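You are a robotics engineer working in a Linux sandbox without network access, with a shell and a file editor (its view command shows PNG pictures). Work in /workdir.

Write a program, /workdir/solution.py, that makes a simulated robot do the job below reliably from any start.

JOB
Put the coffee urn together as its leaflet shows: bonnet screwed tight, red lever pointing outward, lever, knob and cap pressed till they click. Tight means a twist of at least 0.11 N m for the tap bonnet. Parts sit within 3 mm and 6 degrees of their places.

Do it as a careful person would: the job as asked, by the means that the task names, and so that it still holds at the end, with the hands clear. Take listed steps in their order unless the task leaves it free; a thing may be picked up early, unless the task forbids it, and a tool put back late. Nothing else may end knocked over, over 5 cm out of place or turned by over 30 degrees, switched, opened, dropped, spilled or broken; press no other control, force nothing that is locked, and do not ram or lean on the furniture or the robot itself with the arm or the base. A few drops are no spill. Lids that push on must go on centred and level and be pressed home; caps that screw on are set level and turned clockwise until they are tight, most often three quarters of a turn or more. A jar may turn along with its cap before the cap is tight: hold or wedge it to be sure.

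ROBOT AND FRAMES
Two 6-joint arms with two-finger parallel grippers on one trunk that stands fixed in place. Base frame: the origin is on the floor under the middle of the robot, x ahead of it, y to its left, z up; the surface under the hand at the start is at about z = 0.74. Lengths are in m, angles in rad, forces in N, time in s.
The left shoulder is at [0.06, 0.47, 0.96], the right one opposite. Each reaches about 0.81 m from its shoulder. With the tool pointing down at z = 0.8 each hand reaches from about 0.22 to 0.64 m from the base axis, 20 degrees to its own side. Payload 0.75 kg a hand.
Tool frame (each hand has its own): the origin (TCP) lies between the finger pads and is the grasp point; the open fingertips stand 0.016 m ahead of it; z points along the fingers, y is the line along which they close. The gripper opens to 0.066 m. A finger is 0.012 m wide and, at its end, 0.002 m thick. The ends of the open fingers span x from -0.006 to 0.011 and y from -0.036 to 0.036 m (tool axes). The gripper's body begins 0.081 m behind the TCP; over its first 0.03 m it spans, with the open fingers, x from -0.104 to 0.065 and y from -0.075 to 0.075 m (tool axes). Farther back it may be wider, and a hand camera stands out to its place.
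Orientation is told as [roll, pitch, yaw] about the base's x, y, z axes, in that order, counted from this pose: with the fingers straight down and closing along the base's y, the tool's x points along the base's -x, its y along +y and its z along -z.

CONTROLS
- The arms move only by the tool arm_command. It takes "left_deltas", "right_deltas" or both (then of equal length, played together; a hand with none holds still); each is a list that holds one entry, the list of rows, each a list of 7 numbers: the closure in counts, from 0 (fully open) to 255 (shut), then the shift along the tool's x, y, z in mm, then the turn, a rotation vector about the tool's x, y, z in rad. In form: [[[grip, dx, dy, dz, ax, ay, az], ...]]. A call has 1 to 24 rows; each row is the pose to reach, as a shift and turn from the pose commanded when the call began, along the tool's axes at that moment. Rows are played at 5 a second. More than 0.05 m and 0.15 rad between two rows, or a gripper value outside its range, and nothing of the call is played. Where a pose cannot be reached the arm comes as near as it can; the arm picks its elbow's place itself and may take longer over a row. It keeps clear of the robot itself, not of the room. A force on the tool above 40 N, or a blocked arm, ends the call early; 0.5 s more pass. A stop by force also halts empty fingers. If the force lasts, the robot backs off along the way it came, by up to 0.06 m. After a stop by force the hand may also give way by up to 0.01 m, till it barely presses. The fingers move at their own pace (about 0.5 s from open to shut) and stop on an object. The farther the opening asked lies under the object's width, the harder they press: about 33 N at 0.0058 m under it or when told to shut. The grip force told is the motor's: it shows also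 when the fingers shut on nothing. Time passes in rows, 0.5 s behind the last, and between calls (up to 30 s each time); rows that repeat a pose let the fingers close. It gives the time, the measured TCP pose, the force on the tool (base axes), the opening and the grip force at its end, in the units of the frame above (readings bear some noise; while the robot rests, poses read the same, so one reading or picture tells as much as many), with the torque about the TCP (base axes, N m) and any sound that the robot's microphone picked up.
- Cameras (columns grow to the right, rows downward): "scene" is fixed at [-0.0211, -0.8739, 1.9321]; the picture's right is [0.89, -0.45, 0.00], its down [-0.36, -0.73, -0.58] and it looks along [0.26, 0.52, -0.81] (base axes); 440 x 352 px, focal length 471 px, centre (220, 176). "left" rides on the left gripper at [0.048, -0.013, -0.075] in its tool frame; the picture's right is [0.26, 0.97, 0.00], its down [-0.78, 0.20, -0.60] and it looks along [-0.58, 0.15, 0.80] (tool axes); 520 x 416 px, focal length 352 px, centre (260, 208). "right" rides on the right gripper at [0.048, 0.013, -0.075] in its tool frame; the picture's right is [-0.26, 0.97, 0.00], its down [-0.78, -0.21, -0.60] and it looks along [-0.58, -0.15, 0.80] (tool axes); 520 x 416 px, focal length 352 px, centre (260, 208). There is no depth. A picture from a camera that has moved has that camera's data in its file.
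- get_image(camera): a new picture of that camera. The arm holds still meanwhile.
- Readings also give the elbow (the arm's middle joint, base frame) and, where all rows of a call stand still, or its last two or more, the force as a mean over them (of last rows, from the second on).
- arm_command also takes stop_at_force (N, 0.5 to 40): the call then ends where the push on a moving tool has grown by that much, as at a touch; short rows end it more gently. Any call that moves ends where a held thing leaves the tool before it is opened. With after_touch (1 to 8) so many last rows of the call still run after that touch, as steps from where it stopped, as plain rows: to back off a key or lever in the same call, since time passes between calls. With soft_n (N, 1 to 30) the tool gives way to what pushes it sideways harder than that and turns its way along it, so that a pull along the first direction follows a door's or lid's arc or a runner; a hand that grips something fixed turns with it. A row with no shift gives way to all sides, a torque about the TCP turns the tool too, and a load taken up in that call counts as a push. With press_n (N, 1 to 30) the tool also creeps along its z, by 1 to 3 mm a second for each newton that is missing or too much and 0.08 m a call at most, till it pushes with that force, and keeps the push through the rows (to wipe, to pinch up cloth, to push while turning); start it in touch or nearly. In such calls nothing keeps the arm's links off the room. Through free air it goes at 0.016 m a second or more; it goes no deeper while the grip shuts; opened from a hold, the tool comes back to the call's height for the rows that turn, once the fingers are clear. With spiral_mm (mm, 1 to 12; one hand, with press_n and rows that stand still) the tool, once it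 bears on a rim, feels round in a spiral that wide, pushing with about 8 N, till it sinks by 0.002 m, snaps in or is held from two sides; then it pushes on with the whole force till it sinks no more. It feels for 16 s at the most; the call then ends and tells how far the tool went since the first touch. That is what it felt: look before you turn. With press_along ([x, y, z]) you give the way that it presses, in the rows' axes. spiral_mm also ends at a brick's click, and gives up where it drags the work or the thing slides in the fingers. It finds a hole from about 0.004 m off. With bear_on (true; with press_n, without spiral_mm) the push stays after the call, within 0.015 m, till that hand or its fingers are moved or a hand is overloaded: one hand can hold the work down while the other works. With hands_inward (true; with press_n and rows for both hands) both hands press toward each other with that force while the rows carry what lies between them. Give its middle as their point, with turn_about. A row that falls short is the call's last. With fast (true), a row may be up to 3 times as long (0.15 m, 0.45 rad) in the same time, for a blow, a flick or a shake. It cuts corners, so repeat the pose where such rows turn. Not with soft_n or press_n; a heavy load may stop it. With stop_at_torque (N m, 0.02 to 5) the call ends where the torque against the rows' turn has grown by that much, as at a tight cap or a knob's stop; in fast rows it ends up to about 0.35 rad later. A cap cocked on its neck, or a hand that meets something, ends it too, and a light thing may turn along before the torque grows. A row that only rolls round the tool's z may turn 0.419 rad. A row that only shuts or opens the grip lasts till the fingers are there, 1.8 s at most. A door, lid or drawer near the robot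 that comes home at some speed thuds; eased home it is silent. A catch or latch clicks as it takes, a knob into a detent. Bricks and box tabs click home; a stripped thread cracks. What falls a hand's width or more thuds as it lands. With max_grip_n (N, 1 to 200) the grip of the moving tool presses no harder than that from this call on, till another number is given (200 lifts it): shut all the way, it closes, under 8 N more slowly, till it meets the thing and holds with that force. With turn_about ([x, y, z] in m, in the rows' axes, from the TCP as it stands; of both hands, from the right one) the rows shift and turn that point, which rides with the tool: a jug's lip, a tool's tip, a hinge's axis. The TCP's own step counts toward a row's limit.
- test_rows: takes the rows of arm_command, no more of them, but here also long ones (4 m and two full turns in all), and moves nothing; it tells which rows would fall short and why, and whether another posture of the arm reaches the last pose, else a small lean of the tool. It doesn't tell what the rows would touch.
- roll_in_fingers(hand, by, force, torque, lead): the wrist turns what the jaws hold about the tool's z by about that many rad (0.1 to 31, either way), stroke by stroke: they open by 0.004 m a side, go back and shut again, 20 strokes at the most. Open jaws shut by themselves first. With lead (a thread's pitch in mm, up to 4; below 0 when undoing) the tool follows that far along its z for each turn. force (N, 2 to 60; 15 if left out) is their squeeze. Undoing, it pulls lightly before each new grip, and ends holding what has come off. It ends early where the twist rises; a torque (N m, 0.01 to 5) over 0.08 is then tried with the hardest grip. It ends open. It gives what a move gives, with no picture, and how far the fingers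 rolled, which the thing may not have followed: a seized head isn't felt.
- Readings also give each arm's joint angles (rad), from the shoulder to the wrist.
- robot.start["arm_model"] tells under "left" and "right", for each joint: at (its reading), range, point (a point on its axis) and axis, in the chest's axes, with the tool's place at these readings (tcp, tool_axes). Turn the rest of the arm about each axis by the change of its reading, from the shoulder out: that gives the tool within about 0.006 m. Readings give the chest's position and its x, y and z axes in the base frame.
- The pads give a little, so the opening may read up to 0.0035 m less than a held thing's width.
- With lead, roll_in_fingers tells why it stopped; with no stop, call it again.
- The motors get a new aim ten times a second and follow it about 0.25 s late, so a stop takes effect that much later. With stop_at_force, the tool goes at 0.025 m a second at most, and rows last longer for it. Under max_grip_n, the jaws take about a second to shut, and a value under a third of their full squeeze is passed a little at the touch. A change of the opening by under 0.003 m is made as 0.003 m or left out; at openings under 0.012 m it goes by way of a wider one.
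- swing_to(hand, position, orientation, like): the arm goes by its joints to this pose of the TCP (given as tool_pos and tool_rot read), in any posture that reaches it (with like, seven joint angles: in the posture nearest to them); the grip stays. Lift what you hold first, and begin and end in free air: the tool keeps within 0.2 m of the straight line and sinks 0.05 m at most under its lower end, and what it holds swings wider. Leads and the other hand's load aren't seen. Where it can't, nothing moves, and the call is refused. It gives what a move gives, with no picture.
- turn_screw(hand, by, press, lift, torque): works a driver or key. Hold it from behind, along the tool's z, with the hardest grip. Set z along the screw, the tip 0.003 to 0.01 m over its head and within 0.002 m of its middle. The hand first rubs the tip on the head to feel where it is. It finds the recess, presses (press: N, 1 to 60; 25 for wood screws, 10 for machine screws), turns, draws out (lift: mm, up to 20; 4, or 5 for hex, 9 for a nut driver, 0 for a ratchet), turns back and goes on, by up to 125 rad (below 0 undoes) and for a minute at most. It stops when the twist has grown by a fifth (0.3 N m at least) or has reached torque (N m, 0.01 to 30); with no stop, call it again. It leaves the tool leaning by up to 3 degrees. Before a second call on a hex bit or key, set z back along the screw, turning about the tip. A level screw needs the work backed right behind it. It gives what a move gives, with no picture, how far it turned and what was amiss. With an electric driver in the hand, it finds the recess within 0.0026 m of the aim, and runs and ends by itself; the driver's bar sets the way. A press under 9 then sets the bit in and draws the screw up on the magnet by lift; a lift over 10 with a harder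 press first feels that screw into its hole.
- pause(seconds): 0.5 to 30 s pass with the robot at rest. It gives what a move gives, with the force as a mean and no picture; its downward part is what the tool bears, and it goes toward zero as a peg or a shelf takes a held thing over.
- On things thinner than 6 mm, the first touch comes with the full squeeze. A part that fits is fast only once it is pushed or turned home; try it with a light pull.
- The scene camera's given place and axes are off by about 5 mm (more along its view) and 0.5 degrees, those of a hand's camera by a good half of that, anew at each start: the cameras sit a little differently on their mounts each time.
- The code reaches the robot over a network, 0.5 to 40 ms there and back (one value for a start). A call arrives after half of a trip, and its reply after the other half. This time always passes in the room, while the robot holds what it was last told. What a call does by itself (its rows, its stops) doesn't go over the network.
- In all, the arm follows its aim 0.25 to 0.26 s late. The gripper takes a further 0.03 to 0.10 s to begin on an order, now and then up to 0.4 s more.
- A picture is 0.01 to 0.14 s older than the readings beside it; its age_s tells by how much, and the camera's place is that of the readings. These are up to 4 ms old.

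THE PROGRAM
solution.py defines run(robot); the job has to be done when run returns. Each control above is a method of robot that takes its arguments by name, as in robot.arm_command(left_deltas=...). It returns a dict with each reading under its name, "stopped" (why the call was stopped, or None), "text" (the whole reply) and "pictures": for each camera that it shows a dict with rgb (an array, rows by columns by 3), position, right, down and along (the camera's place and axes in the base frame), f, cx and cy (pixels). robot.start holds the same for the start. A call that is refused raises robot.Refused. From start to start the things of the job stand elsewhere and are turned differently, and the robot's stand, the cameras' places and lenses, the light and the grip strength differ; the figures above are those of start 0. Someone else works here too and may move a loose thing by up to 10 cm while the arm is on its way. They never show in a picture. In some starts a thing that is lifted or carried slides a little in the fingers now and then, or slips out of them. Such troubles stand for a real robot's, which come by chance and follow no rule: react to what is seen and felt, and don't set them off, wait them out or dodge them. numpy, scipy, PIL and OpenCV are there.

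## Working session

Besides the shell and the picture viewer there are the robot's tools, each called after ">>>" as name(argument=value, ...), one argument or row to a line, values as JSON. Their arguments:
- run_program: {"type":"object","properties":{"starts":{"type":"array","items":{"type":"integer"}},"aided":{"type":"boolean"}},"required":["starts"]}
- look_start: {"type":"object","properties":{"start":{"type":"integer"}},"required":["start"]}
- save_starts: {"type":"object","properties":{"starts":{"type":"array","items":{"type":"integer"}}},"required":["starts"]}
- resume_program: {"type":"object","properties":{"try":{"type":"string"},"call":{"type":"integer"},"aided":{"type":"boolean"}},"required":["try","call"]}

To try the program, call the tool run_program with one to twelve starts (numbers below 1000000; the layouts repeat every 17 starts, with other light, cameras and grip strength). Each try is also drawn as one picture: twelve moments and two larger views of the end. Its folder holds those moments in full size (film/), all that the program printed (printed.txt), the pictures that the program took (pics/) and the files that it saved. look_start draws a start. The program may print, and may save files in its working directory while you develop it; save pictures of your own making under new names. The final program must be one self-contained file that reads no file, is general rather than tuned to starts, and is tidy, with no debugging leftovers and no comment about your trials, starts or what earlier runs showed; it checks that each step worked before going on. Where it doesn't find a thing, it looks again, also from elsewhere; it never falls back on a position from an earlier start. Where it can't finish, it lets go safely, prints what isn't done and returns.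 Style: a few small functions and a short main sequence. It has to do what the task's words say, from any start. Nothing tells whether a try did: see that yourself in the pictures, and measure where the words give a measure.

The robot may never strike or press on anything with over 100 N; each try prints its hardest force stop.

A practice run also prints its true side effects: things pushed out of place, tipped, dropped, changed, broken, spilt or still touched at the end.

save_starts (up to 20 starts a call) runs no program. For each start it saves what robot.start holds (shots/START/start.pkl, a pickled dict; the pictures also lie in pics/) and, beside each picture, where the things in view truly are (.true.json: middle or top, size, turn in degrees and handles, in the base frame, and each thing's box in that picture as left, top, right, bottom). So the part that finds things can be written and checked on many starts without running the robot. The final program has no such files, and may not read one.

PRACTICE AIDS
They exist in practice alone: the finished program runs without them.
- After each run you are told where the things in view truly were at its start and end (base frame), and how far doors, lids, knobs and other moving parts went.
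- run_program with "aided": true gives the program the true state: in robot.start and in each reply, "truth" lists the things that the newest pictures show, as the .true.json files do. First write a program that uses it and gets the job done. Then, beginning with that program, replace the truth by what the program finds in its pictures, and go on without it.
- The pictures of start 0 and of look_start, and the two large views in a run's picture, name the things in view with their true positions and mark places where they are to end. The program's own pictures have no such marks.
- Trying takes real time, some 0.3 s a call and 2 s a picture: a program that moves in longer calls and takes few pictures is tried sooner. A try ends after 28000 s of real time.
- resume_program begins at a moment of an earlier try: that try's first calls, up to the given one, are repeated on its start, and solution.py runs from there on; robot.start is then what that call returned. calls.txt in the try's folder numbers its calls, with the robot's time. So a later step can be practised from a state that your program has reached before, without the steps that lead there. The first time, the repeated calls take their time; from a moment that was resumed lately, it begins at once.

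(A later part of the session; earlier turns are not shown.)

```bash
cd /workdir && cat src/a_kin.py src/b_view.py
```

```text
"""Assembles the coffee urn with two arms, guided by the hand cameras."""
import contextlib
import itertools
from dataclasses import dataclass, replace

import cv2
import numpy as np
from scipy.optimize import least_squares
from scipy.spatial.transform import Rotation

MM = 0.001
TABLE = 0.74
UP = np.array([0.0, 0.0, 1.0])
FINGERS_DOWN = np.diag([-1.0, 1.0, -1.0])
JOINT_LOW = np.array([-3.0, -1.75, 0.36, -2.9, -1.75, -2.95])
JOINT_HIGH = np.array([3.0, 1.18, 3.0, 2.9, 2.13, 2.95])
JOINT_STIFFNESS = np.array([50, 265, 227, 12, 37, 10])


class Trouble(Exception):
    """A step did not work out."""


# ---------------------------------------------------------------- geometry

def rot(vector):
    return cv2.Rodrigues(np.asarray(vector, float))[0]


def rotvec(R):
    return Rotation.from_matrix(R).as_rotvec()


def rot_y(a):
    return rot([0, a, 0])


def rot_z(a):
    return rot([0, 0, a])


def wrap(a):
    return (a + np.pi) % (2 * np.pi) - np.pi


def norm(v):
    return np.linalg.norm(v, axis=-1)


def unit(v):
    return v / (norm(v)[..., None] + 1e-12)


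def bearing(v):
    return np.arctan2(v[1], v[0])


class Pose:
    """A rigid frame. `a @ b` chains frames and `a + v` shifts one."""

    def __init__(self, p=(0, 0, 0), R=np.eye(3)):
        self.p, self.R = np.array(p, float), R

    def __matmul__(self, other):
        return Pose(self.out(other.p), self.R @ other.R)

    def __add__(self, shift):
        return Pose(self.p + shift, self.R)

    def inv(self):
        return Pose(-self.p @ self.R, self.R.T)

    def out(self, points):
        return points @ self.R.T + self.p

    def into(self, points):
        return (points - self.p) @ self.R

    def nudged(self, twist):
        return Pose(self.p + twist[:3], rot(twist[3:]) @ self.R)

    def twist_to(self, other):
        return np.r_[other.p - self.p, rotvec(other.R @ self.R.T)]

    def turned(self, angle, centre):
        return Pose(centre, rot_z(angle)) @ (self + -centre)

    @property
    def axis(self):
        return self.R[:, 2]

    @property
    def yaw(self):
        return bearing(self.R[:, 0])

    @property
    def lean(self):
        return np.arccos(np.clip(self.R[2, 2], -1, 1))


def hand_pose(p, heading, tilt):
    """Fingers down at p, their tips leaning by tilt toward the heading."""
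    return Pose(p, rot_z(heading) @ rot_y(-tilt) @ FINGERS_DOWN)


# -------------------------------------------------------------- kinematics

def shoulder(side):
    return np.array([0.06, 0.47 * side, 0.96])


def links(side, q):
    """The tool's pose, and each joint's axis and place. side: 1 left, -1 right."""
    waist = rot_z(-side * q[0])
    upper = waist @ rot_y(q[1])
    fore = upper @ rot_y(q[2])
    rolled = fore @ rot_z(-side * q[3])
    tool = rolled @ rot_y(q[4]) @ rot_z(-side * q[5])
    top = shoulder(side)
    elbow = top + upper @ [0.05955, 0, 0.3]
    wrist = elbow + 0.3 * fore[:, 2]
    axes = [-side * UP, waist[:, 1], waist[:, 1], -side * fore[:, 2], rolled[:, 1], -side * tool[:, 2]]
    places = [top, top, elbow, wrist, wrist, wrist]
    return Pose(wrist + 0.1997 * tool[:, 2], tool), np.array(axes), np.array(places)


def forward(side, q):
    return links(side, q)[0]


def jacobian(side, q):
    tool, axes, places = links(side, q)
    return np.c_[np.cross(axes, tool.p - places), axes].T


def inverse(side, pose, like=np.zeros(6)):
    """Joint angles for a pose, with the elbow up and the forearm rolled much like `like`. Out of reach, the arm is stretched."""
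    wrist = pose.p - 0.1997 * pose.axis - shoulder(side)
    upper, fore, crook = np.hypot(0.05955, 0.3), 0.3, np.arctan2(0.05955, 0.3)
    bend = np.arccos(np.clip((wrist @ wrist - upper**2 - fore**2) / (2 * upper * fore), -1, 1))
    lift = np.arctan2(norm(wrist[:2]), wrist[2]) - np.arctan2(fore * np.sin(bend), upper + fore * np.cos(bend))
    M = (rot_z(bearing(wrist)) @ rot_y(lift + bend)).T @ pose.R
    roll, pitch, spin = -side * bearing(M[:, 2]), np.arccos(np.clip(M[2, 2], -1, 1)), -side * np.arctan2(M[2, 1], -M[2, 0])
    if abs(wrap(roll - like[3])) > np.pi / 2:
        roll, pitch, spin = wrap(roll + np.pi), -pitch, wrap(spin + np.pi)
    return np.array([-side * bearing(wrist), lift - crook, bend + crook, roll, pitch, spin])


def joint_room(q):
    """How far (rad) the joints stay from the ends of their range and from a straight wrist."""
    return min((q - JOINT_LOW).min(), (JOINT_HIGH - q).min(), abs(q[4]) - 0.25)


def sag_and_friction(side, q):
    """How far each joint rests off its aim under gravity, and the half width of its friction band."""
    tool, axes, places = links(side, q)
    masses = [(0.8, places[1:3].mean(0), 2), (0.9, places[2:4].mean(0), 3), (0.9, tool.out(np.array([-0.012, 0, -0.115])), 6)]
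    load = sum((np.cross(centre - places, -9.81 * mass * UP) * axes).sum(1) * (np.arange(6) < joints) for mass, centre, joints in masses)
    sag = load * [0, 2.4, 1.9, 5, 5, 5]
    friction = [1.3, 3.5, 6.5, 4.3, 3.5, 3.5] + np.abs(load) * [0, 1.4, 0, 0, 0, 0]
    return sag / 1000, friction / 1000


# ---------------------------------------------------------------- pictures

def nominal_mount(side):
    along, right = np.array([-0.5767, 0.1528 * side, 0.8025]), np.array([0.2561 * side, 0.9666, 0])
    return Pose([0.0481, -0.0129 * side, -0.075], Rotation.from_matrix(np.c_[right, np.cross(along, right), along]).as_matrix())


def finger_outline(sign, width):
    """A finger's silhouette in the tool frame: root, three corners of the tip, root."""
    corners = np.array([(24.6, 24.3, -55), (7.5, 1.8, 16), (7.5, 0, 16), (-2.1, 0, 16), (-22.1, 4.2, -55)])
    return (corners * MM + [0, width / 2, 0]) * [1, sign, 1]


def sample(image, pixels):
    """Interpolated values of an image, with its channels along the last axis."""
    flat = pixels.reshape(-1, 2).astype(np.float32)
    padded = np.pad(flat, ((0, 1024 - len(flat) % 1024), (0, 0))).reshape(-1, 1024, 2)
    values = cv2.remap(image, padded, None, cv2.INTER_LINEAR)
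    return values.reshape(padded.size // 2, -1)[:len(flat)].reshape(pixels.shape[:-1] + (values.size * 2 // padded.size,))


class View:
    """A hand camera's picture with the readings that go with it."""

    def __init__(self, arm, picture):
        self.arm, self.q, self.width = arm, arm.q, arm.width
        self.rgb, self.f = picture["rgb"], picture["f"]
        self.centre = np.array([picture["cx"], picture["cy"]]) - 0.5
        smooth = cv2.GaussianBlur(np.sqrt(self.rgb.astype(np.float32) + 4), (0, 0), 0.8) * 8
        self.slopes = cv2.Sobel(smooth, -1, 1, 0, ksize=1), cv2.Sobel(smooth, -1, 0, 1, ksize=1)
        self.place()
        self.mask_fingers()

    def place(self):
        self.tool = self.arm.pose_at(self.q)
        self.camera = self.tool @ self.arm.mount

    def mask_fingers(self):
        hidden = np.zeros(self.rgb.shape[:2], np.uint8)
        for sign in (-1, 1):
            outline = finger_outline(sign, self.width)
            rear = np.array([(38, 0, -50), (38, 60, -50), (-30, 2, -72), (-30, 60, -72)]) * MM
            solid = np.r_[outline, (rear + [0, self.width / 2, 0]) * [1, sign, 1]]
            pixels = self.pixels(self.tool.out(solid)).round().astype(np.int32)
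            for corners in (pixels[:5], pixels[[0, 4, 5, 6, 7, 8]]):
                cv2.fillConvexPoly(hidden, cv2.convexHull(corners), 1)
        self.clear = 1 - cv2.dilate(hidden, np.ones((7, 7)))
        self.clear[:3] = self.clear[-3:] = self.clear[:, :3] = self.clear[:, -3:] = 0

    def tints(self):
        """Brightness, blueness and redness of each pixel, all relative to the table's."""
        logs = np.log(cv2.GaussianBlur(self.rgb.astype(np.float32) + 6, (0, 0), 0.7) / self.arm.table_colour)
        return (logs @ [[0, 0, 1], [1, -1, -1], [0, 1, 0]]).astype(np.float32)

    def pixels(self, points):
        local = self.camera.into(points)
        return self.centre + self.f * local[..., :2] / np.maximum(local[..., 2:], 1e-3)

    def on_level(self, pixels, z):
        """Where the rays through these pixels meet the height z."""
        rays = np.c_[(pixels - self.centre) / self.f, np.ones(len(pixels))] @ self.camera.R.T
        return self.camera.p + rays * (z - self.camera.p[2]) / np.minimum(rays[:, 2:], -1e-3)

    def shows(self, pixels):
        return sample(self.clear, pixels)[..., 0] > 0

    def normals(self, points, tangents):
        pixels = self.pixels(points)
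        along = unit(self.pixels(points + 1e-4 * tangents) - pixels)
        return pixels, along[..., ::-1] * [-1, 1]

    def edge_strength(self, pixels, normals):
        """How much more the picture changes across an edge than along it."""
        gx, gy = (sample(slope, pixels) for slope in self.slopes)
        nx, ny = normals[..., :1].astype(np.float32), normals[..., 1:].astype(np.float32)
        return np.maximum(norm(gx * nx + gy * ny) - norm(gx * ny - gy * nx), 0) / np.sqrt(3)

    def nearest_edges(self, pixels, normals, reach):
        """Distance along each normal to the likeliest edge, and a weight for it."""
        steps = np.arange(-reach - 0.5, reach + 0.51, 0.5)
        strength = self.edge_strength(pixels[:, None] + normals[:, None] * steps[:, None], normals[:, None])
        before, here, after = strength[:, :-2], strength[:, 1:-1], strength[:, 2:]
        score = ((here >= before) & (here > after)) * here / (here + 4) * np.exp(-1.4 * (steps[1:-1] / reach) ** 2)
        best = np.arange(len(pixels)), score.argmax(1)
        a, b, c = before[best], here[best], after[best]
        distance = steps[1:-1][best[1]] + 0.25 * np.clip((a - c) / np.minimum(a - 2 * b + c, -1e-6), -1, 1)
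        return distance, (score[best] > 0) * (b / (b + 4)) ** 2 / (1 + (distance / (0.3 * reach)) ** 2)


# ------------------------------------------------------------- calibration

def calibrate_mount(arm, views):
    """Places the camera on the hand so that the open fingers appear where they do."""
    brightest = cv2.GaussianBlur(np.max([view.rgb for view in views], 0)[..., 1], (0, 0), 0.7)
    dark = (brightest < 0.65 * np.median(brightest[:80])).astype(np.uint8)
    outside, inside = (cv2.distanceTransform(part, cv2.DIST_L2, 5) for part in (1 - dark, dark))
    distance = cv2.GaussianBlur(outside - inside + (dark - 0.5).astype(np.float32), (0, 0), 1)
    points = []
    for sign in (-1, 1):
        root, outer, inner, far, far_root = finger_outline(sign, arm.width)
        points += [np.linspace(outer, 0.55 * outer + 0.45 * root, 14), np.linspace(inner, far, 8)[1:-1],
                   np.linspace(far, 0.5 * (far + far_root), 14)]
    points, view = np.vstack(points), views[0]

    def misfit(shift):
        arm.mount = nominal_mount(arm.side) + shift * MM
        view.place()
        return np.r_[sample(distance, view.pixels(view.tool.out(points)))[:, 0], shift / 3]

    starts = [np.array(shift, float) for shift in itertools.product((-4, 4), repeat=3)]
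    fits = [least_squares(misfit, start, loss="cauchy", diff_step=0.03) for start in starts]
    misfit(min(fits, key=lambda result: result.cost).x)


def calibrate_colour(arm, views):
    """Learns how the bare table looks to this camera."""
    grid = np.mgrid[10:510:8, 10:400:8].reshape(2, -1).T.astype(float)
    colours = []
    for view in views:
        x, y, _ = view.on_level(grid, TABLE).T
        colours.append(sample(view.rgb, grid[view.shows(grid) & (x > 0.2) & (x < 0.7) & (np.abs(y) < 0.5)]))
    colours = np.vstack(colours) + 6.0
    arm.table_colour = np.median(colours[colours[:, 2] < 0.98 * colours[:, 1]], 0)


def tray_border(view):
    """Pixels where the blue tray meets the green table."""
    _, blue, red = view.tints().transpose(2, 0, 1)
    tray = cv2.morphologyEx((blue > 0.2).astype(np.uint8), cv2.MORPH_OPEN, np.ones((3, 3)))
    table = cv2.erode((np.hypot(blue, red) < 0.07).astype(np.uint8), np.ones((5, 5)))
    near = cv2.dilate(table, np.ones((11, 11))) & cv2.dilate(cv2.erode(tray, np.ones((9, 9))), np.ones((15, 15)))
    rims = cv2.findContours(tray, cv2.RETR_EXTERNAL, cv2.CHAIN_APPROX_NONE)[0]
    pixels = np.vstack([np.zeros((0, 2), int)] + [rim[::3, 0] for rim in rims if len(rim) > 150])
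    pixels = pixels[near[pixels[:, 1], pixels[:, 0]] > 0].astype(float)
    ground = view.on_level(pixels, TABLE)
    return pixels[view.shows(pixels) & (ground[:, 1] * view.arm.side > 0) & (norm(ground - view.camera.p) < 0.6)]


def outside_tray(tray, points):
    """Signed distance of points from a tray's outline, seen from above."""
    beyond = np.abs(tray.into(points)[..., :2]) - [0.1505, 0.1205]
    return norm(np.maximum(beyond, 0)) + np.minimum(beyond.max(-1), 0) - 0.012


def calibrate_arm(arm, views):
    """Finds the joints' zero errors that make all views agree on the tray. Returns the tray's pose."""
    borders = [tray_border(view) for view in views]
    if sum(len(border) > 30 for border in borders) < 3:
        raise Trouble("a tray is not in view")
    mount = arm.mount
    spread = np.r_[0.02, 0.007, 0.007, [0.04] * 3, [0.0007] * 3, [0.005] * 3, 0.008, 0.003]

    def misfit(x):
        arm.zero, twist, shift = np.split(x[3:] * spread, [6, 12])
        arm.mount, arm.shift = mount.nudged(twist), np.r_[shift, 0]
        tray, errors = Pose([x[0], x[1], TABLE], rot_z(x[2])), []
        for view, border in zip(views, borders):
            view.place()
            errors.append(np.min([outside_tray(tray, view.on_level(border, TABLE + z)) for z in (0.002, 0.012)], 0))
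        return np.concatenate(errors) + 0.0004, tray

    def cost(x, scale):
        errors = misfit(x)[0] / scale
        tool_error = np.mean([view.tool.p - forward(arm.side, view.q).p for view in views], 0)[:2] - [-0.0015, 0]
        return np.r_[0.25 * np.sign(errors) * np.sqrt(np.log1p(errors**2)), x[3:], tool_error / 0.003]

    ground = np.vstack([view.on_level(border, TABLE) for view, border in zip(views, borders)])
    x = np.r_[np.percentile(ground[:, :2], (3, 97), axis=0).mean(0), np.zeros(15)]
    for scale in (0.02, 0.008, 0.003, 0.001):
        x = least_squares(cost, x, args=[scale], x_scale=np.r_[0.01, 0.01, 0.03, np.ones(14)], max_nfev=15).x
    errors, tray = misfit(x)
    if np.mean(np.abs(errors) < 0.002) < 0.6:
        raise Trouble("the views disagree about a tray")
    return tray
```

```bash
cd /workdir && cat src/c_model.py src/d_arm.py
```

```text
# ------------------------------------------------------------------ shapes

class Lathe:
    """A solid of revolution, given by (radius, height) corners in mm, standing at (x, y)."""

    def __init__(self, corners, at=(0, 0)):
        self.corners = np.array(corners, float).reshape(-1, 2) * MM
        self.origin = Pose(np.r_[at, 0] * MM)
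        self.radius, self.top = self.corners.max(0)

    def outline(self, eye, step):
        """Points and tangents of the creases and of the silhouette seen from the eye."""
        pieces, facing = [], bearing(eye)
        for r, z in self.corners[self.corners[:, 0] > 0]:
            a = facing + np.linspace(0, 2 * np.pi, int(np.clip(2 * np.pi * r / step, 10, 120)), endpoint=False)
            pieces.append(np.c_[r * np.cos(a), r * np.sin(a), z + 0 * a, -np.sin(a), np.cos(a), 0 * a])
        for (r0, z0), (r1, z1) in zip(self.corners, self.corners[1:]):
            if z1 - z0 > 0.002:
                cosine = (r0 + (r1 - r0) * (eye[2] - z0) / (z1 - z0)) / (norm(eye[:2]) + 1e-9)
                for a in facing + np.arccos(cosine) * np.array([-1, 1]) if abs(cosine) < 1 else ():
                    ends = [[(r + 3e-5) * np.cos(a), (r + 3e-5) * np.sin(a), z] for r, z in ((r0, z0), (r1, z1))]
                    pieces.append(segment(*np.array(ends), step))
        return np.vstack(pieces)

    def hides(self, points, eye):
        rays = unit(eye - points)
        (r0, z0), (dr, dz) = self.corners[:-1].T, np.diff(self.corners, axis=0).T
        (x, y, z), (dx, dy, dh) = points.T[:, :, None], rays.T[:, :, None] + 1e-9
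        flat = dz == 0
        t = (z0 - z) / dh
        r = np.hypot(x + t * dx, y + t * dy)
        hit = flat & (t > 4e-4) & ((r - r0) * (r - r0 - dr) <= 0)
        dz = np.where(flat, 1, dz)
        g, h = r0 + dr / dz * (z - z0), dr / dz * dh
        a, b, c = dx**2 + dy**2 - h**2 + 1e-12, x * dx + y * dy - g * h, x**2 + y**2 - g**2
        discriminant = b * b - a * c
        for sign in (-1, 1):
            t = (sign * np.sqrt(np.abs(discriminant)) - b) / a
            hit |= ~flat & (discriminant > 1e-12) & (t > 4e-4) & (np.abs((z + t * dh - z0) / dz - 0.5) <= 0.5)
        return hit.any(1)

    def distance(self, points):
        r, z = norm(points[:, :2])[:, None], points[:, 2:]
        low, high = np.minimum(self.corners[:-1], self.corners[1:]), np.maximum(self.corners[:-1], self.corners[1:])
        inner = np.where(low[:, 0] > 0, low[:, 0], -1)
        gaps = np.maximum(np.maximum(r - high[:, 0], inner - r), np.maximum(z - high[:, 1], -z))
        return gaps.min(1)


class Box:
    """A block between two corners in mm, turned by an angle about the vertical."""

    def __init__(self, low, high, angle=0):
        low, high = np.array(low) * MM, np.array(high) * MM
        self.half, self.origin = (high - low) / 2, Pose(R=rot_z(angle)) @ Pose((low + high) / 2)
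        self.radius, self.top = norm(self.half[:2]), high[2]

    def outline(self, eye, step):
        corners = np.array(list(itertools.product((-1, 1), repeat=3)))
        return np.vstack([segment(a * self.half, b * self.half, step)
                          for a, b in itertools.combinations(corners, 2) if (a != b).sum() == 1])

    def hides(self, points, eye):
        rays = unit(eye - points) + 1e-9
        enter, leave = ((sign * np.sign(rays) * (self.half - 1e-4) - points) / rays for sign in (-1, 1))
        return leave.min(1) > np.maximum(enter.max(1), 0)

    def distance(self, points):
        return (np.abs(points) - self.half).max(1)


def segment(a, b, step):
    count = int(np.clip(norm(b - a) / step, 1, 40))
    return np.c_[a + (b - a) * (np.arange(count)[:, None] + 0.5) / count, np.tile(unit(b - a), (count, 1))]


def peg(x, y, radius, top):
    return Lathe([0, 0, radius, 0, radius, top, 0, top], (x, y))


TAP, GAUGE, POT = (133, 0), (0, 124), (0, 0)
SHAPES = {
    "pot": [Lathe([0, 5, 85.7, 5, 85.7, 26, 80, 27, 80, 174.5, 77.2, 174.5, 77.2, 38, 0, 38])],
    "handles": [Box((78, -21.5, 147), (101.5, 21.5, 155.5), angle) for angle in np.radians([-40, 140])],
    "tap": [Lathe([0, 19.5, 5, 19.5, 5, 33, 13.8, 34, 13.8, 71, 10.4, 71, 8.9, 69.5, 8.9, 46, 0, 46], TAP)],
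    "gauge": [Lathe([0, 34.5, 13.8, 34.5, 13.8, 58.3, 11.8, 58.3, 10.4, 57, 10.4, 46, 0, 46], GAUGE)],
    "plunger": [Lathe([0, 0, 7, 0, 8.5, 1.5, 8.5, 27, 11.7, 27, 11.7, 29.3, 3.4, 29.3, 3.4, 65, 0, 65])],
    "spring": [Lathe([4.4, 0, 6.2, 0, 6.2, 16.3, 4.4, 16.3, 4.4, 0])],
    "bonnet": [Lathe([0, 0, 18.3, 0, 18.3, 33.6, 5.9, 33.6, 4.2, 31.8, 4.2, 20, 0, 20])],
    "lever": [Lathe([0, 0, 9, 0, 9, 19.8, 0, 19.8]), Box((6.5, -6.5, 9), (41, 6.5, 17.9))],
    "seal": [Lathe([6.3, 1.3, 7.6, 0, 8.7, 0, 10, 1.3, 10, 25.2, 8.7, 26.5, 7.6, 26.5, 6.3, 25.2, 6.3, 1.3])],
    "tube": [Lathe([0, 0, 6, 0, 6, 121.6, 0, 121.6])],
    "cap": [Lathe([0, 0, 10, 0, 10, 15.5, 8.5, 17, 0, 17])],
    "pump": [Lathe([0, 0, 22, 0, 24.8, 3.6, 6, 16.6, 6, 66, 11, 66, 11, 68.5, 6, 68.5, 6, 144, 4.5, 145.7, 0, 145.7])],
    "basket": [Lathe([0, 0, 55, 0, 55, 47.4, 52.3, 47.4, 52.3, 3.6, 9.8, 3.6, 9.8, 45.5, 6.5, 45.5, 6.5, 1, 0, 1])],
    "spreader": [Lathe([0, 0, 57, 0, 57, 3, 11.7, 3, 11.7, 19, 6.6, 19, 6.6, 1, 0, 1])],
    "lid": [Lathe([0, 0, 75, 0, 75, 9, 83.4, 9, 83.4, 10.5, 20, 23.4, 20, 38.4, 14.1, 38.4, 14.1, 20.5, 0, 20.5])],
    "knob": [Lathe([0, 0, 13, 0, 13, 11, 18, 12.5, 18, 25, 13, 29.4, 0, 29.4])],
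    "right tray": [peg(35, -85, 9.6, 29), peg(-29.5, 80.5, 12, 18)],
}
TRAY_RIM = [Box((-163, -133, 0), (163, 133, 4))] + [Box((x - 3, -133, 0), (x + 3, 133, 12.5)) for x in (-160, 160)] \
    + [Box((-163, y - 3, 0), (163, y + 3, 12.5)) for y in (-130, 130)]
FITTINGS = {
    "pot": [Box((78, -7, 36), (125, 7, 58), angle) for angle in (0, np.pi / 2)],
    "right tray": TRAY_RIM + [peg(-30.5, 15.5, 4, 14), peg(-92, 78.5, 4, 14), Box((-127, 69, 0), (-120, 88, 15))],
    "left tray": TRAY_RIM + [Box((-126, y - 4, 0), (-55, y + 4, 12)) for y in (-80.5, 0)],
}
GLASS = ("tube", "knob")


class Body:
    """A thing of known shape, with its pose and the uncertainty of that pose. It may carry further pieces."""

    def __init__(self, name, pose, pieces=None):
        self.name, self.pose = name, pose
        self.pieces = pieces or {name: Pose()}
        self.covariance = spread(3 * MM, 2 * MM, 0.02, 0.03)

    @property
    def fallen(self):
        return self.pose.lean > 1

    def solids(self, *catalogues):
        for name, place in self.pieces.items():
            for catalogue in catalogues:
                for solid in catalogue.get(name, ()):
                    yield name, solid, self.pose @ place @ solid.origin

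    def only(self, names):
        return Body(self.name, self.pose, {name: place for name, place in self.pieces.items() if name in names})

    def edges(self, view, others=(), gap=2.5):
        """Visible points of the outline with their tangents, about `gap` pixels apart."""
        eye, outlines = view.camera.p, []
        screens = [entry for body in (self, *others) if norm(body.pose.p - self.pose.p) < 0.3 for entry in body.solids(SHAPES)]
        for name, solid, frame in self.solids(SHAPES):
            outline = solid.outline(frame.into(eye), gap * norm(frame.p - eye) / view.f)
            outline = np.c_[frame.out(outline[:, :3]), outline[:, 3:] @ frame.R.T]
            for other, screen, place in screens:
                if other == name or other not in GLASS:
                    outline = outline[~screen.hides(place.into(outline[:, :3]), place.into(eye))]
            outlines.append(outline)
        return np.hsplit(np.vstack(outlines), 2)


def spread(sideways, height, lean, turn):
    return np.diag(np.square([sideways, sideways, height, lean, lean, turn]))


# ----------------------------------------------------------------- fitting

CAMERA_DOUBT = spread(0.15 * MM, 0.15 * MM, 0, 0)


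def outline_match(view, pixels, normals):
    """How well outlines, given along the leading axes, show in the picture: from 0 to 1."""
    shown, strength = view.shows(pixels), view.edge_strength(pixels, normals)
    return (shown * strength / (strength + 4)).sum(-1) / (shown.sum(-1) + 6)


def image_motion(view, points, normals):
    """Pixels that points move along their normals for each metre of shift."""
    local = view.camera.into(points)
    return (np.c_[normals, -(normals * local[:, :2]).sum(1) / local[:, 2]] * view.f / local[:, 2:]) @ view.camera.R.T


def shown_edges(body, view, others):
    points, tangents = body.edges(view, others)
    pixels, normals = view.normals(points, tangents)
    shown = view.shows(pixels)
    return points[shown], pixels[shown], normals[shown]


def match(body, views, others=()):
    outlines = [(view, *shown_edges(body, view, [other for other in others if other is not body])[1:]) for view in views]
    return np.average([outline_match(*entry) for entry in outlines], weights=[len(entry[1]) + 1 for entry in outlines])


def best_shift(body, views, others):
    """The shift, within the body's uncertainty, at which its outline shows best."""
    outlines = [(view, *shown_edges(body, view, others)) for view in views]
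    outlines = [entry for entry in outlines if len(entry[1]) >= 12]
    if not outlines:
        return None
    variances, axes = np.linalg.eigh(body.covariance[:3, :3])
    pixel = min(np.median(norm(points - view.camera.p)) / view.f for view, points, _, _ in outlines)
    step = max(1.5 * pixel, 0.3 * variances.prod() ** (1 / 6))
    grid = np.array(list(itertools.product(*(step * np.arange(-n, n + 1) for n in 3 * np.sqrt(variances) // step))))
    unlikely = (grid**2 / variances).sum(1)
    shifts, score = grid[unlikely < 10] @ axes.T, -0.005 * unlikely[unlikely < 10]
    for view, points, _, normals in outlines:
        some = slice(None, None, 1 + len(points) // 140)
        score += outline_match(view, view.pixels(points[some] + shifts[:, None]), normals[some]) / len(outlines)
    return shifts[score.argmax()]


def refit(body, views, others=()):
    """Updates the body's pose from pictures. Returns how well its outline shows in them, or 0 when it is out of view."""
    others = [other for other in others if other is not body]
    prior, certainty = body.pose, np.linalg.inv(body.covariance)
    shift = best_shift(body, views, others)
    if shift is None:
        return 0.0
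    body.pose = prior + shift
    for reach in (7, 5, 4, 3, 2, 2):
        information, pull = certainty.copy(), certainty @ body.pose.twist_to(prior)
        for view in views:
            points, pixels, normals = shown_edges(body, view, others)
            distance, weight = view.nearest_edges(pixels, normals, reach)
            weight *= 60 / (weight.sum() + 60)
            motion = image_motion(view, points, normals)
            rows = np.c_[motion, np.cross(points - body.pose.p, motion)]
            evidence = rows.T @ (rows * weight[:, None])
            doubt = np.linalg.inv(np.eye(6) + evidence @ CAMERA_DOUBT)
            information += doubt @ evidence
            pull += doubt @ rows.T @ (weight * distance)
        body.pose = body.pose.nudged(np.linalg.solve(information, pull))
    body.covariance = np.linalg.inv((information + information.T) / 2)
    return match(body, views, others)


def refit_either(body, views, others, narrow, wide):
    """Refits within the narrow uncertainty, unless the wide one gives a clearly better match."""
    prior, fits = body.pose, []
    for covariance, handicap in ((narrow, 0), (wide, 0.05)):
        body.pose, body.covariance = prior, covariance
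        quality = refit(body, views, others)
        fits.append((quality - handicap, quality, body.pose))
    _, quality, body.pose = max(fits, key=lambda fit: fit[0])
    return quality


# --------------------------------------------------------------------- arm

class Arm:
    """One arm with its gripper and camera. Poses are those of the real tool, in the base frame."""

    def __init__(self, robot, name):
        self.robot, self.name, self.side = robot, name, 1 if name == "left" else -1
        self.zero, self.shift, self.mount = np.zeros(6), np.zeros(3), nominal_mount(self.side)
        self.table_colour = None
        self.grip, self.trim = 0, np.zeros(6)
        self.held = self.in_hand = None
        self.clicked = self.steadying = False
        self.take(robot.start)
        self.aim = self.q

    def take(self, reply):
        turn = Rotation.from_euler("xyz", reply[f"{self.name}_tool_rot"]).as_matrix()
        read = Pose(reply[f"{self.name}_tool_pos"], turn @ FINGERS_DOWN)
        self.q = inverse(self.side, read, np.delete(reply[f"{self.name}_joint angles"], 2))
        self.width, self.reply = reply[f"{self.name}_gripper_width"], reply
        self.clicked |= any(word in reply["text"] for word in ("snap", "click"))
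        if self.held:
            self.held.pose = self.pose @ self.in_hand

    @property
    def pose(self):
        return self.pose_at(self.q)

    def pose_at(self, q):
        return forward(self.side, q + self.zero) + self.shift

    def joints(self, pose, like=np.zeros(6)):
        return inverse(self.side, pose + -self.shift, like) - self.zero

    def look(self):
        return View(self, self.robot.get_image(camera=self.name)["pictures"][self.name])

    def order(self, q, travel=0.0, wrench=np.zeros(6)):
        """The aim that brings the soft joints to q after this travel, while the tool exerts the wrench."""
        sag, friction = sag_and_friction(self.side, q)
        bending = jacobian(self.side, q).T @ wrench / JOINT_STIFFNESS
        return q - sag + friction * np.clip(travel / 0.001, -1, 1) + bending + self.trim

    def play(self, aims, **options):
        """Sends the joint aims as rows, with more rows put in where they lie far apart."""
        poses = [forward(self.side, self.aim)]
        for aim in aims:
            poses += line(poses[-1], forward(self.side, aim), 0.04, 0.13)
        for first in range(0, len(poses) - 1, 24):
            rows = [Pose().twist_to(poses[first].inv() @ pose) / [MM, MM, MM, 1, 1, 1] for pose in poses[first + 1:first + 25]]
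            self.take(self.robot.arm_command(**{f"{self.name}_deltas": [[[self.grip, *row.tolist()] for row in rows]]}, **options))
            if self.reply["stopped"]:
                self.aim = self.order(self.q)
                return
        self.aim = aims[-1]

    def check(self):
        stopped = self.reply["stopped"] or ""
        if self.held and (self.width < 0.003 or "left the tool" in stopped):
            name, self.held = self.held.name, None
            raise Trouble(f"the {name} slipped out of the fingers")
        if stopped:
            raise Trouble(f"the {self.name} arm was stopped: {stopped}")

    def ease(self):
        """Stops pushing."""
        self.play([(self.aim + self.order(self.q)) / 2, self.order(self.q)])

    def glide(self, *goals):
        """Moves the tool in straight lines and leaves the joints at ease."""
        poses, q, aims = [self.pose], self.q, []
        for goal in goals:
            poses += line(poses[-1], goal, 0.02, 0.1)
        for pose in poses[1:]:
            before, q = q, self.joints(pose, q)
            aims.append(self.order(q, q - before))
        self.play(aims + aims[-1:] * 2 + [self.order(q)])
        self.check()
        return self.q - q

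    def settle(self, goal, tolerance=0.0008):
        """Moves through free air until the readings agree with the goal."""
        for _ in range(4):
            self.trim = np.clip(self.trim - 0.25 * self.glide(goal), -0.005, 0.005)
            error = self.pose.twist_to(goal)
            if norm(error[:3] * [1, 1, 0.6]) < tolerance and norm(error[3:]) < 0.012:
                break

    def swing(self, q):
        """Goes to q with all joints moving evenly."""
        self.trim *= 0.5
        aim = self.order(q, q - self.q)
        pose = forward(self.side, aim)
        angles = Rotation.from_matrix(pose.R @ FINGERS_DOWN).as_euler("xyz")
        try:
            self.take(self.robot.swing_to(hand=self.name, position=pose.p.tolist(), orientation=angles.tolist(),
                                          like=np.insert(aim, 2, 0).tolist()))
            self.aim = self.order(self.q) if self.reply["stopped"] else aim
        except self.robot.Refused:
            self.play(np.linspace(self.aim, aim, 2 + int(np.abs(aim - self.aim).max() / 0.08))[1:])
        self.check()
        if np.abs(self.q - q).max() > 0.1:
            raise Trouble(f"the {self.name} arm did not get where it should")

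    def open(self, width=0.066):
        grip = int(np.clip(255 * (1 - width / 0.066), 0, 255))
        if grip != self.grip:
            self.grip = grip
            self.play([self.order(self.q)])

    def close(self, force):
        self.grip, aim = 255, self.order(self.q)
        for _ in range(6):
            self.play([aim] * 4, max_grip_n=force)
            if self.reply[f"{self.name}_grasp_force"] > 0.6 * min(force, 20):
                break


def line(start, end, step, turn):
    """Evenly spaced poses after start, up to end."""
    twist = start.twist_to(end)
    count = 1 + int(max(norm(twist[:3]) / step, norm(twist[3:]) / turn))
    return [start.nudged(twist * k / count) for k in range(1, count + 1)]
```

```bash
cd /workdir && cat src/e_plan.py
```

```text
# ---------------------------------------------------------------- planning

@dataclass
class Fit:
    """How a part is held and where it goes. Lengths in mm, heights above the table, forces in N."""
    site: tuple       # place of its axis on the urn
    guides: tuple     # the pieces whose outline shows that place
    arrive: float     # height of its underside as it comes in
    entry: float      # ... as it begins to engage
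    seat: float       # ... when it is home
    hold: float       # height of the fingertips on the part
    width: float      # its width there
    squeeze: float
    drop: float = 0   # how far it may slide home by itself
    press: float = 5  # the hardest push while it is held
    keyed: bool = False

    def at(self, height):
        return Pose(np.r_[self.site, height] * MM)


FITS = {
    "plunger": Fit(TAP, ("tap",), 105, 71, 46, 44, 6.8, 25),
    "spring": Fit(TAP, ("plunger", "tap"), 140, 111, 75.5, 6.5, 12.4, 8, drop=6),
    "bonnet": Fit(TAP, ("plunger", "tap"), 137, 111, 64, 18, 36.6, 20, drop=6),
    "lever": Fit(TAP, ("plunger", "bonnet"), 140, 111, 99, 7, 18, 40, press=26, keyed=True),
    "seal": Fit(GAUGE, ("gauge",), 90, 58.3, 46, 19, 20, 6, press=25),
    "tube": Fit(GAUGE, ("seal", "gauge"), 100, 72.5, 46, 78, 12, 25, press=7),
    "cap": Fit(GAUGE, ("tube", "seal"), 195, 168, 156, 6.5, 20, 35, press=12),
    "pump": Fit(POT, ("pot",), 192, 46, 38, 129, 12, 30),
    "basket": Fit(POT, ("pump",), 208, 184, 108, 33, 19.6, 40, drop=10),
    "spreader": Fit(POT, ("pump", "basket"), 208, 184, 156, 10, 23.4, 30, drop=3),
    "lid": Fit(POT, ("pot",), 205, 175, 166.5, 30, 40, 40),
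    "knob": Fit(POT, ("lid",), 230, 205.5, 197, 16.5, 36, 40, press=22),
}
CLICKING = ("lever", "cap", "knob")
REVERSIBLE = ("spring", "seal", "tube")
HANDLE = np.array([70.5, -59.1, 155.5]) * MM
TILTS = np.radians([-90, -75, *range(-60, 61, 10), 75, 90])
HEADINGS = np.radians(np.arange(0, 360, 15))
FINGERTIP = np.array([0.0025, 0, 0.016])
SCREW_STROKE = 0.45
TIPPED_LEVER = Pose(UP * 0.0024, rot_y(0.26))


def box_surface(low, high):
    points = np.array(list(itertools.product(*(np.linspace(a, b, 2 + (b - a) // 15) for a, b in zip(low, high)))))
    return points[((points == low) | (points == high)).any(1)] * MM


HOUSING = np.vstack([box_surface((-25, -77, -100), (25, 77, -77)), box_surface((40, -30, -95), (68, 30, -72)),
                     box_surface((-108, -30, -140), (-25, 30, -88))])
FINGER = np.vstack([np.linspace(tip, root, 9) for tip, root in [
    ((-2, 0, 16), (-25, 3, -55)), ((7.5, 0, 16), (28, 3, -55)), ((-2, 2, 16), (-25, 25, -55)),
    ((7.5, 2, 16), (28, 25, -55)), ((2.5, 2, 16), (2, 25, -55))]] + [box_surface((-30, 3, -72), (36, 28, -55)) / MM]) * MM


class Obstacles:
    """The table, the robot's platform, the leaflet's side of the table and some bodies."""

    def __init__(self, bodies):
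        self.solids = [(solid, frame) for body in bodies for _, solid, frame in body.solids(SHAPES, FITTINGS)]
        self.centres = np.reshape([frame.p for _, frame in self.solids], (-1, 3))
        self.reach = np.array([solid.radius + solid.top * np.sin(frame.lean) for solid, frame in self.solids]) + 0.06
        self.tops = np.array([frame.p[2] + solid.top + solid.radius * np.sin(frame.lean) for solid, frame in self.solids]) + 0.06

    def distance(self, points):
        x, y, z = points.T
        platform = np.maximum(x - 0.172, z - 0.818)
        columns = np.maximum(np.hypot(x - 0.06, np.abs(y) - 0.47) - 0.08, z - 0.99)
        leaflet = np.max([0.66 + 0.6 * (z - TABLE) - x, np.abs(y) - 0.38, z - 1.01], 0)
        gaps = np.min([z - TABLE, platform, columns, leaflet], 0)
        near = (np.hypot(x - self.centres[:, :1], y - self.centres[:, 1:2]) < self.reach[:, None]) & (z < self.tops[:, None])
        for k in np.flatnonzero(near.any(1)):
            solid, frame = self.solids[k]
            gaps[near[k]] = np.minimum(gaps[near[k]], solid.distance(frame.into(points[near[k]])))
        return gaps

    def gaps(self, arm, q, width, load=np.zeros((0, 3))):
        """Distances of points on the hand, its load and the forearm, with how far each lies behind the fingertips."""
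        tool, elbow = arm.pose_at(q), links(arm.side, q)[2][2]
        finger = FINGER + [0, width / 2, 0]
        hand = np.r_[finger, finger * [1, -1, 1], HOUSING, load]
        wrist = tool.p - 0.2 * tool.axis
        limbs = np.r_[np.linspace(tool.p - 0.12 * tool.axis, wrist, 4), np.linspace(wrist, elbow, 9)]
        gaps = self.distance(np.r_[tool.out(hand), limbs])
        gaps[len(hand):] -= 0.04
        return gaps, np.r_[0.016 - hand[:, 2], [0.1] * len(limbs)]

    def room(self, arm, q, width):
        """The hand's clearance as a multiple of what it needs."""
        gaps, behind = self.gaps(arm, q, width)
        return (gaps / np.clip(0.0012 + 0.06 * behind, 0, 0.006)).min()


def grasp_on(fit, heading, tilt):
    """The tool's pose in the frame of the part that it holds. Leaning fingers reach a little past its axis."""
    past = 0.004 * np.sin(tilt) * abs(np.sin(tilt)) * rot_z(heading)[:, 0]
    return hand_pose(UP * fit.hold * MM + past, heading, tilt) @ Pose(-FINGERTIP)


def stand_off(hand, share=1.0):
    return hand + share * (0.02 * UP - 0.045 * hand.axis)


def opening(fit):
    return (fit.width + 16) * MM


def strain(arm, poses, width, obstacles):
    """A cost for working at these poses: endless where the arm cannot reach them or would touch something."""
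    first, angles = arm.joints(poses[0]), []
    for pose in poses:
        angles.append(arm.joints(pose, first))
        if joint_room(angles[-1]) < 0 or angles[-1][4] * first[4] < 0 or np.abs(angles[-1] - first).max() > 1.1:
            return np.inf
    room = np.inf
    for q in angles:
        room = min(room, obstacles.room(arm, q, width))
        if room < 1:
            return np.inf
    return 1.5 * np.exp(-min(map(joint_room, angles)) / 0.12) + 4 / room**3 + 0.25 * first[3]**2 + 0.04 * first[5]**2


def lifting(hand):
    return [stand_off(hand, 0.5), stand_off(hand), hand + 0.04 * UP]


def strain_tables(arms, fit, pose, bodies, passes=lifting):
    """For each arm, the strain of each tilt and heading for a part at this pose; passes(hand) lists where else the hand has to go."""
    tables, obstacles = {arm: np.full((len(TILTS), len(HEADINGS)), np.inf) for arm in arms}, Obstacles(bodies)
    for (i, tilt), (j, heading), arm in itertools.product(enumerate(TILTS), enumerate(HEADINGS), arms):
        hand = pose @ grasp_on(fit, heading, tilt)
        if hand.axis[2] < -0.4:
            tables[arm][i, j] = strain(arm, [hand, *passes(hand)], opening(fit), obstacles) + 0.8 * (tilt - 0.2)**2
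    return tables


@dataclass
class Route:
    """One arm's way of taking a part and of holding it over its goal, where it is turned by `turn`."""
    cost: float
    arm: Arm
    grasp: Pose
    turn: float
    spot: Pose = None


def best_route(fit, takes, puts):
    routes = []
    for arm in takes:
        total = takes[arm][:, :, None] + puts[arm][:, None, :] + np.where(np.eye(len(HEADINGS)), 0, np.inf if fit.keyed else 0)
        i, j, k = np.unravel_index(total.argmin(), total.shape)
        routes.append(Route(total.min(), arm, grasp_on(fit, HEADINGS[j], TILTS[i]), HEADINGS[k] - HEADINGS[j]))
    return min(routes, key=lambda route: route.cost)


def free_spots(name, urn, bodies):
    """A few places on the bare table that have room for a part."""
    obstacles, reach = Obstacles(bodies), max(0.045, SHAPES[name][0].radius + 0.02)
    grid = np.array([(x, y, TABLE) for x in np.arange(0.26, 0.47, 0.02) for y in np.arange(-0.2, 0.25, 0.02)])
    ring = np.array([rot_z(angle)[:, 0] * radius for angle in HEADINGS for radius in np.linspace(0.01, reach, 5)]) + 0.006 * UP
    spots = []
    for spot in sorted(grid, key=lambda spot: norm(spot - urn.pose.p + [0.22, 0, 0])):
        if all(norm(spot - other) > 0.07 for other in spots) and obstacles.distance(spot + ring).min() > 0.002:
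            spots.append(spot)
    return spots[:4]


def standing(name, yaw):
    """How a part rests upright on a flat surface."""
    return Pose(R=rot_z(yaw)) @ (TIPPED_LEVER if name == "lever" else Pose())


def lying(name, yaw):
    solid = SHAPES[name][0]
    return Pose(UP * solid.radius, rot_z(yaw) @ rot_y(np.pi / 2)) @ Pose(-UP * solid.top / 2)


def routes_for(arms, part, urn, bodies):
    """The direct route to the urn and, where that is awkward, routes to spots from which a better one leads there."""
    name, fit, rest = part.name, FITS[part.name], [body for body in bodies if body is not part]

    def fitting(hand):
        axis = (urn.pose @ fit.at(0)).p
        strokes = [hand.turned(angle, axis) for angle in (-SCREW_STROKE, SCREW_STROKE) if name == "bonnet"]
        return [stand_off(hand), hand + UP * (fit.arrive - fit.seat - fit.drop) * MM, *strokes]

    def tables(pose):
        return strain_tables(arms, fit, pose, [*rest, Body(name, pose)])

    def relay(spot, there, onward):
        route = best_route(high, takes, there)
        return replace(route, cost=route.cost + 1 + onward, spot=spot)

    puts = strain_tables(arms, fit, urn.pose @ fit.at(fit.seat + fit.drop), rest, fitting)
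    routes = [best_route(fit, tables(part.pose), puts)]
    routes[0].cost += 4 * (part.fallen and name != "tube")
    if routes[0].cost < 3:
        return routes
    high = replace(fit, hold=max(fit.hold, min(13.5, SHAPES[name][0].top / MM - 5.5)))
    takes = strain_tables(arms, high, part.pose, bodies)
    for spot in free_spots(name, urn, rest):
        goal, onward = puts, 0
        if name != "tube":
            goal = tables(standing(name, urn.pose.yaw) + spot)
            onward = best_route(fit, goal, puts).cost
            routes.append(relay(standing(name, urn.pose.yaw) + spot, goal, onward))
        for yaw in HEADINGS[::3] if part.fallen and min(route.cost for route in routes) > 8 else ():
            there = tables(lying(name, yaw) + spot)
            routes.append(relay(lying(name, yaw) + spot, there, best_route(fit, there, goal).cost + onward + 2))
    return routes


def plan(arms, part, urn, bodies):
    """The best route for a part. One that lies and is alike at both ends may be taken either way up."""
    poses, options = [part.pose], []
    if part.name in REVERSIBLE and part.fallen:
        poses.append(part.pose @ Pose(UP * SHAPES[part.name][0].top, rot_y(np.pi)))
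    for pose in poses:
        part.pose = pose if FITS[part.name].keyed else Pose(pose.p, rot_z(bearing(pose.axis)) @ rot_y(pose.lean))
        options += [(route, part.pose) for route in routes_for(arms, part, urn, bodies)]
    route, part.pose = min(options, key=lambda option: option[0].cost)
    if route.cost == np.inf:
        raise Trouble(f"there is no way to take the {part.name}")
    return route


def way_to(arm, end, obstacles):
    """Joint waypoints from where the arm is to the end that keep the hand and its load well clear."""
    load = np.zeros((0, 3))
    if arm.held:
        load = np.vstack([frame.out(solid.outline(UP + 1, 0.015)[:, :3]) for _, solid, frame in arm.held.solids(SHAPES)])
        load = arm.pose.into(load)

    def raised(q, rise):
        pose = arm.pose_at(q) + rise * UP
        while joint_room(arm.joints(pose, q)) < 0 < rise and norm(pose.p[:2] - shoulder(arm.side)[:2]) > 0.45:
            pose += 0.01 * unit(shoulder(arm.side) - pose.p) * [1, 1, 0]
        return np.clip(arm.joints(pose, q), JOINT_LOW, JOINT_HIGH)

    def gap(q):
        return obstacles.gaps(arm, q, arm.width, load)[0].min()

    ends, ways = (gap(arm.q), gap(end)), []
    for rises in sorted(itertools.product((0, 0.06, 0.13, 0.2), repeat=2), key=sum):
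        way = [arm.q, *(raised(q, rise) for q, rise in zip((arm.q, end), rises) if rise), end]
        path = np.vstack([np.linspace(a, b, 2 + int(np.abs((b - a) * [2, 2, 1.5, 1, 1, 0.5]).max() / 0.06)) for a, b in zip(way, way[1:])])
        places = np.array([arm.pose_at(q).p for q in path])
        wanted = np.min([ends[0] + 0.25 * norm(places - places[0]), ends[1] + 0.25 * norm(places - places[-1])], 0)
        ways.append(((np.minimum(wanted, 0.03) - [gap(q) for q in path]).max(), way[1:]))
        if ways[-1][0] < 0.002:
            break
    shortfall, way = min(ways, key=lambda entry: entry[0])
    if shortfall > 0.02:
        raise Trouble(f"the {arm.name} arm has no clear way")
    return way
```

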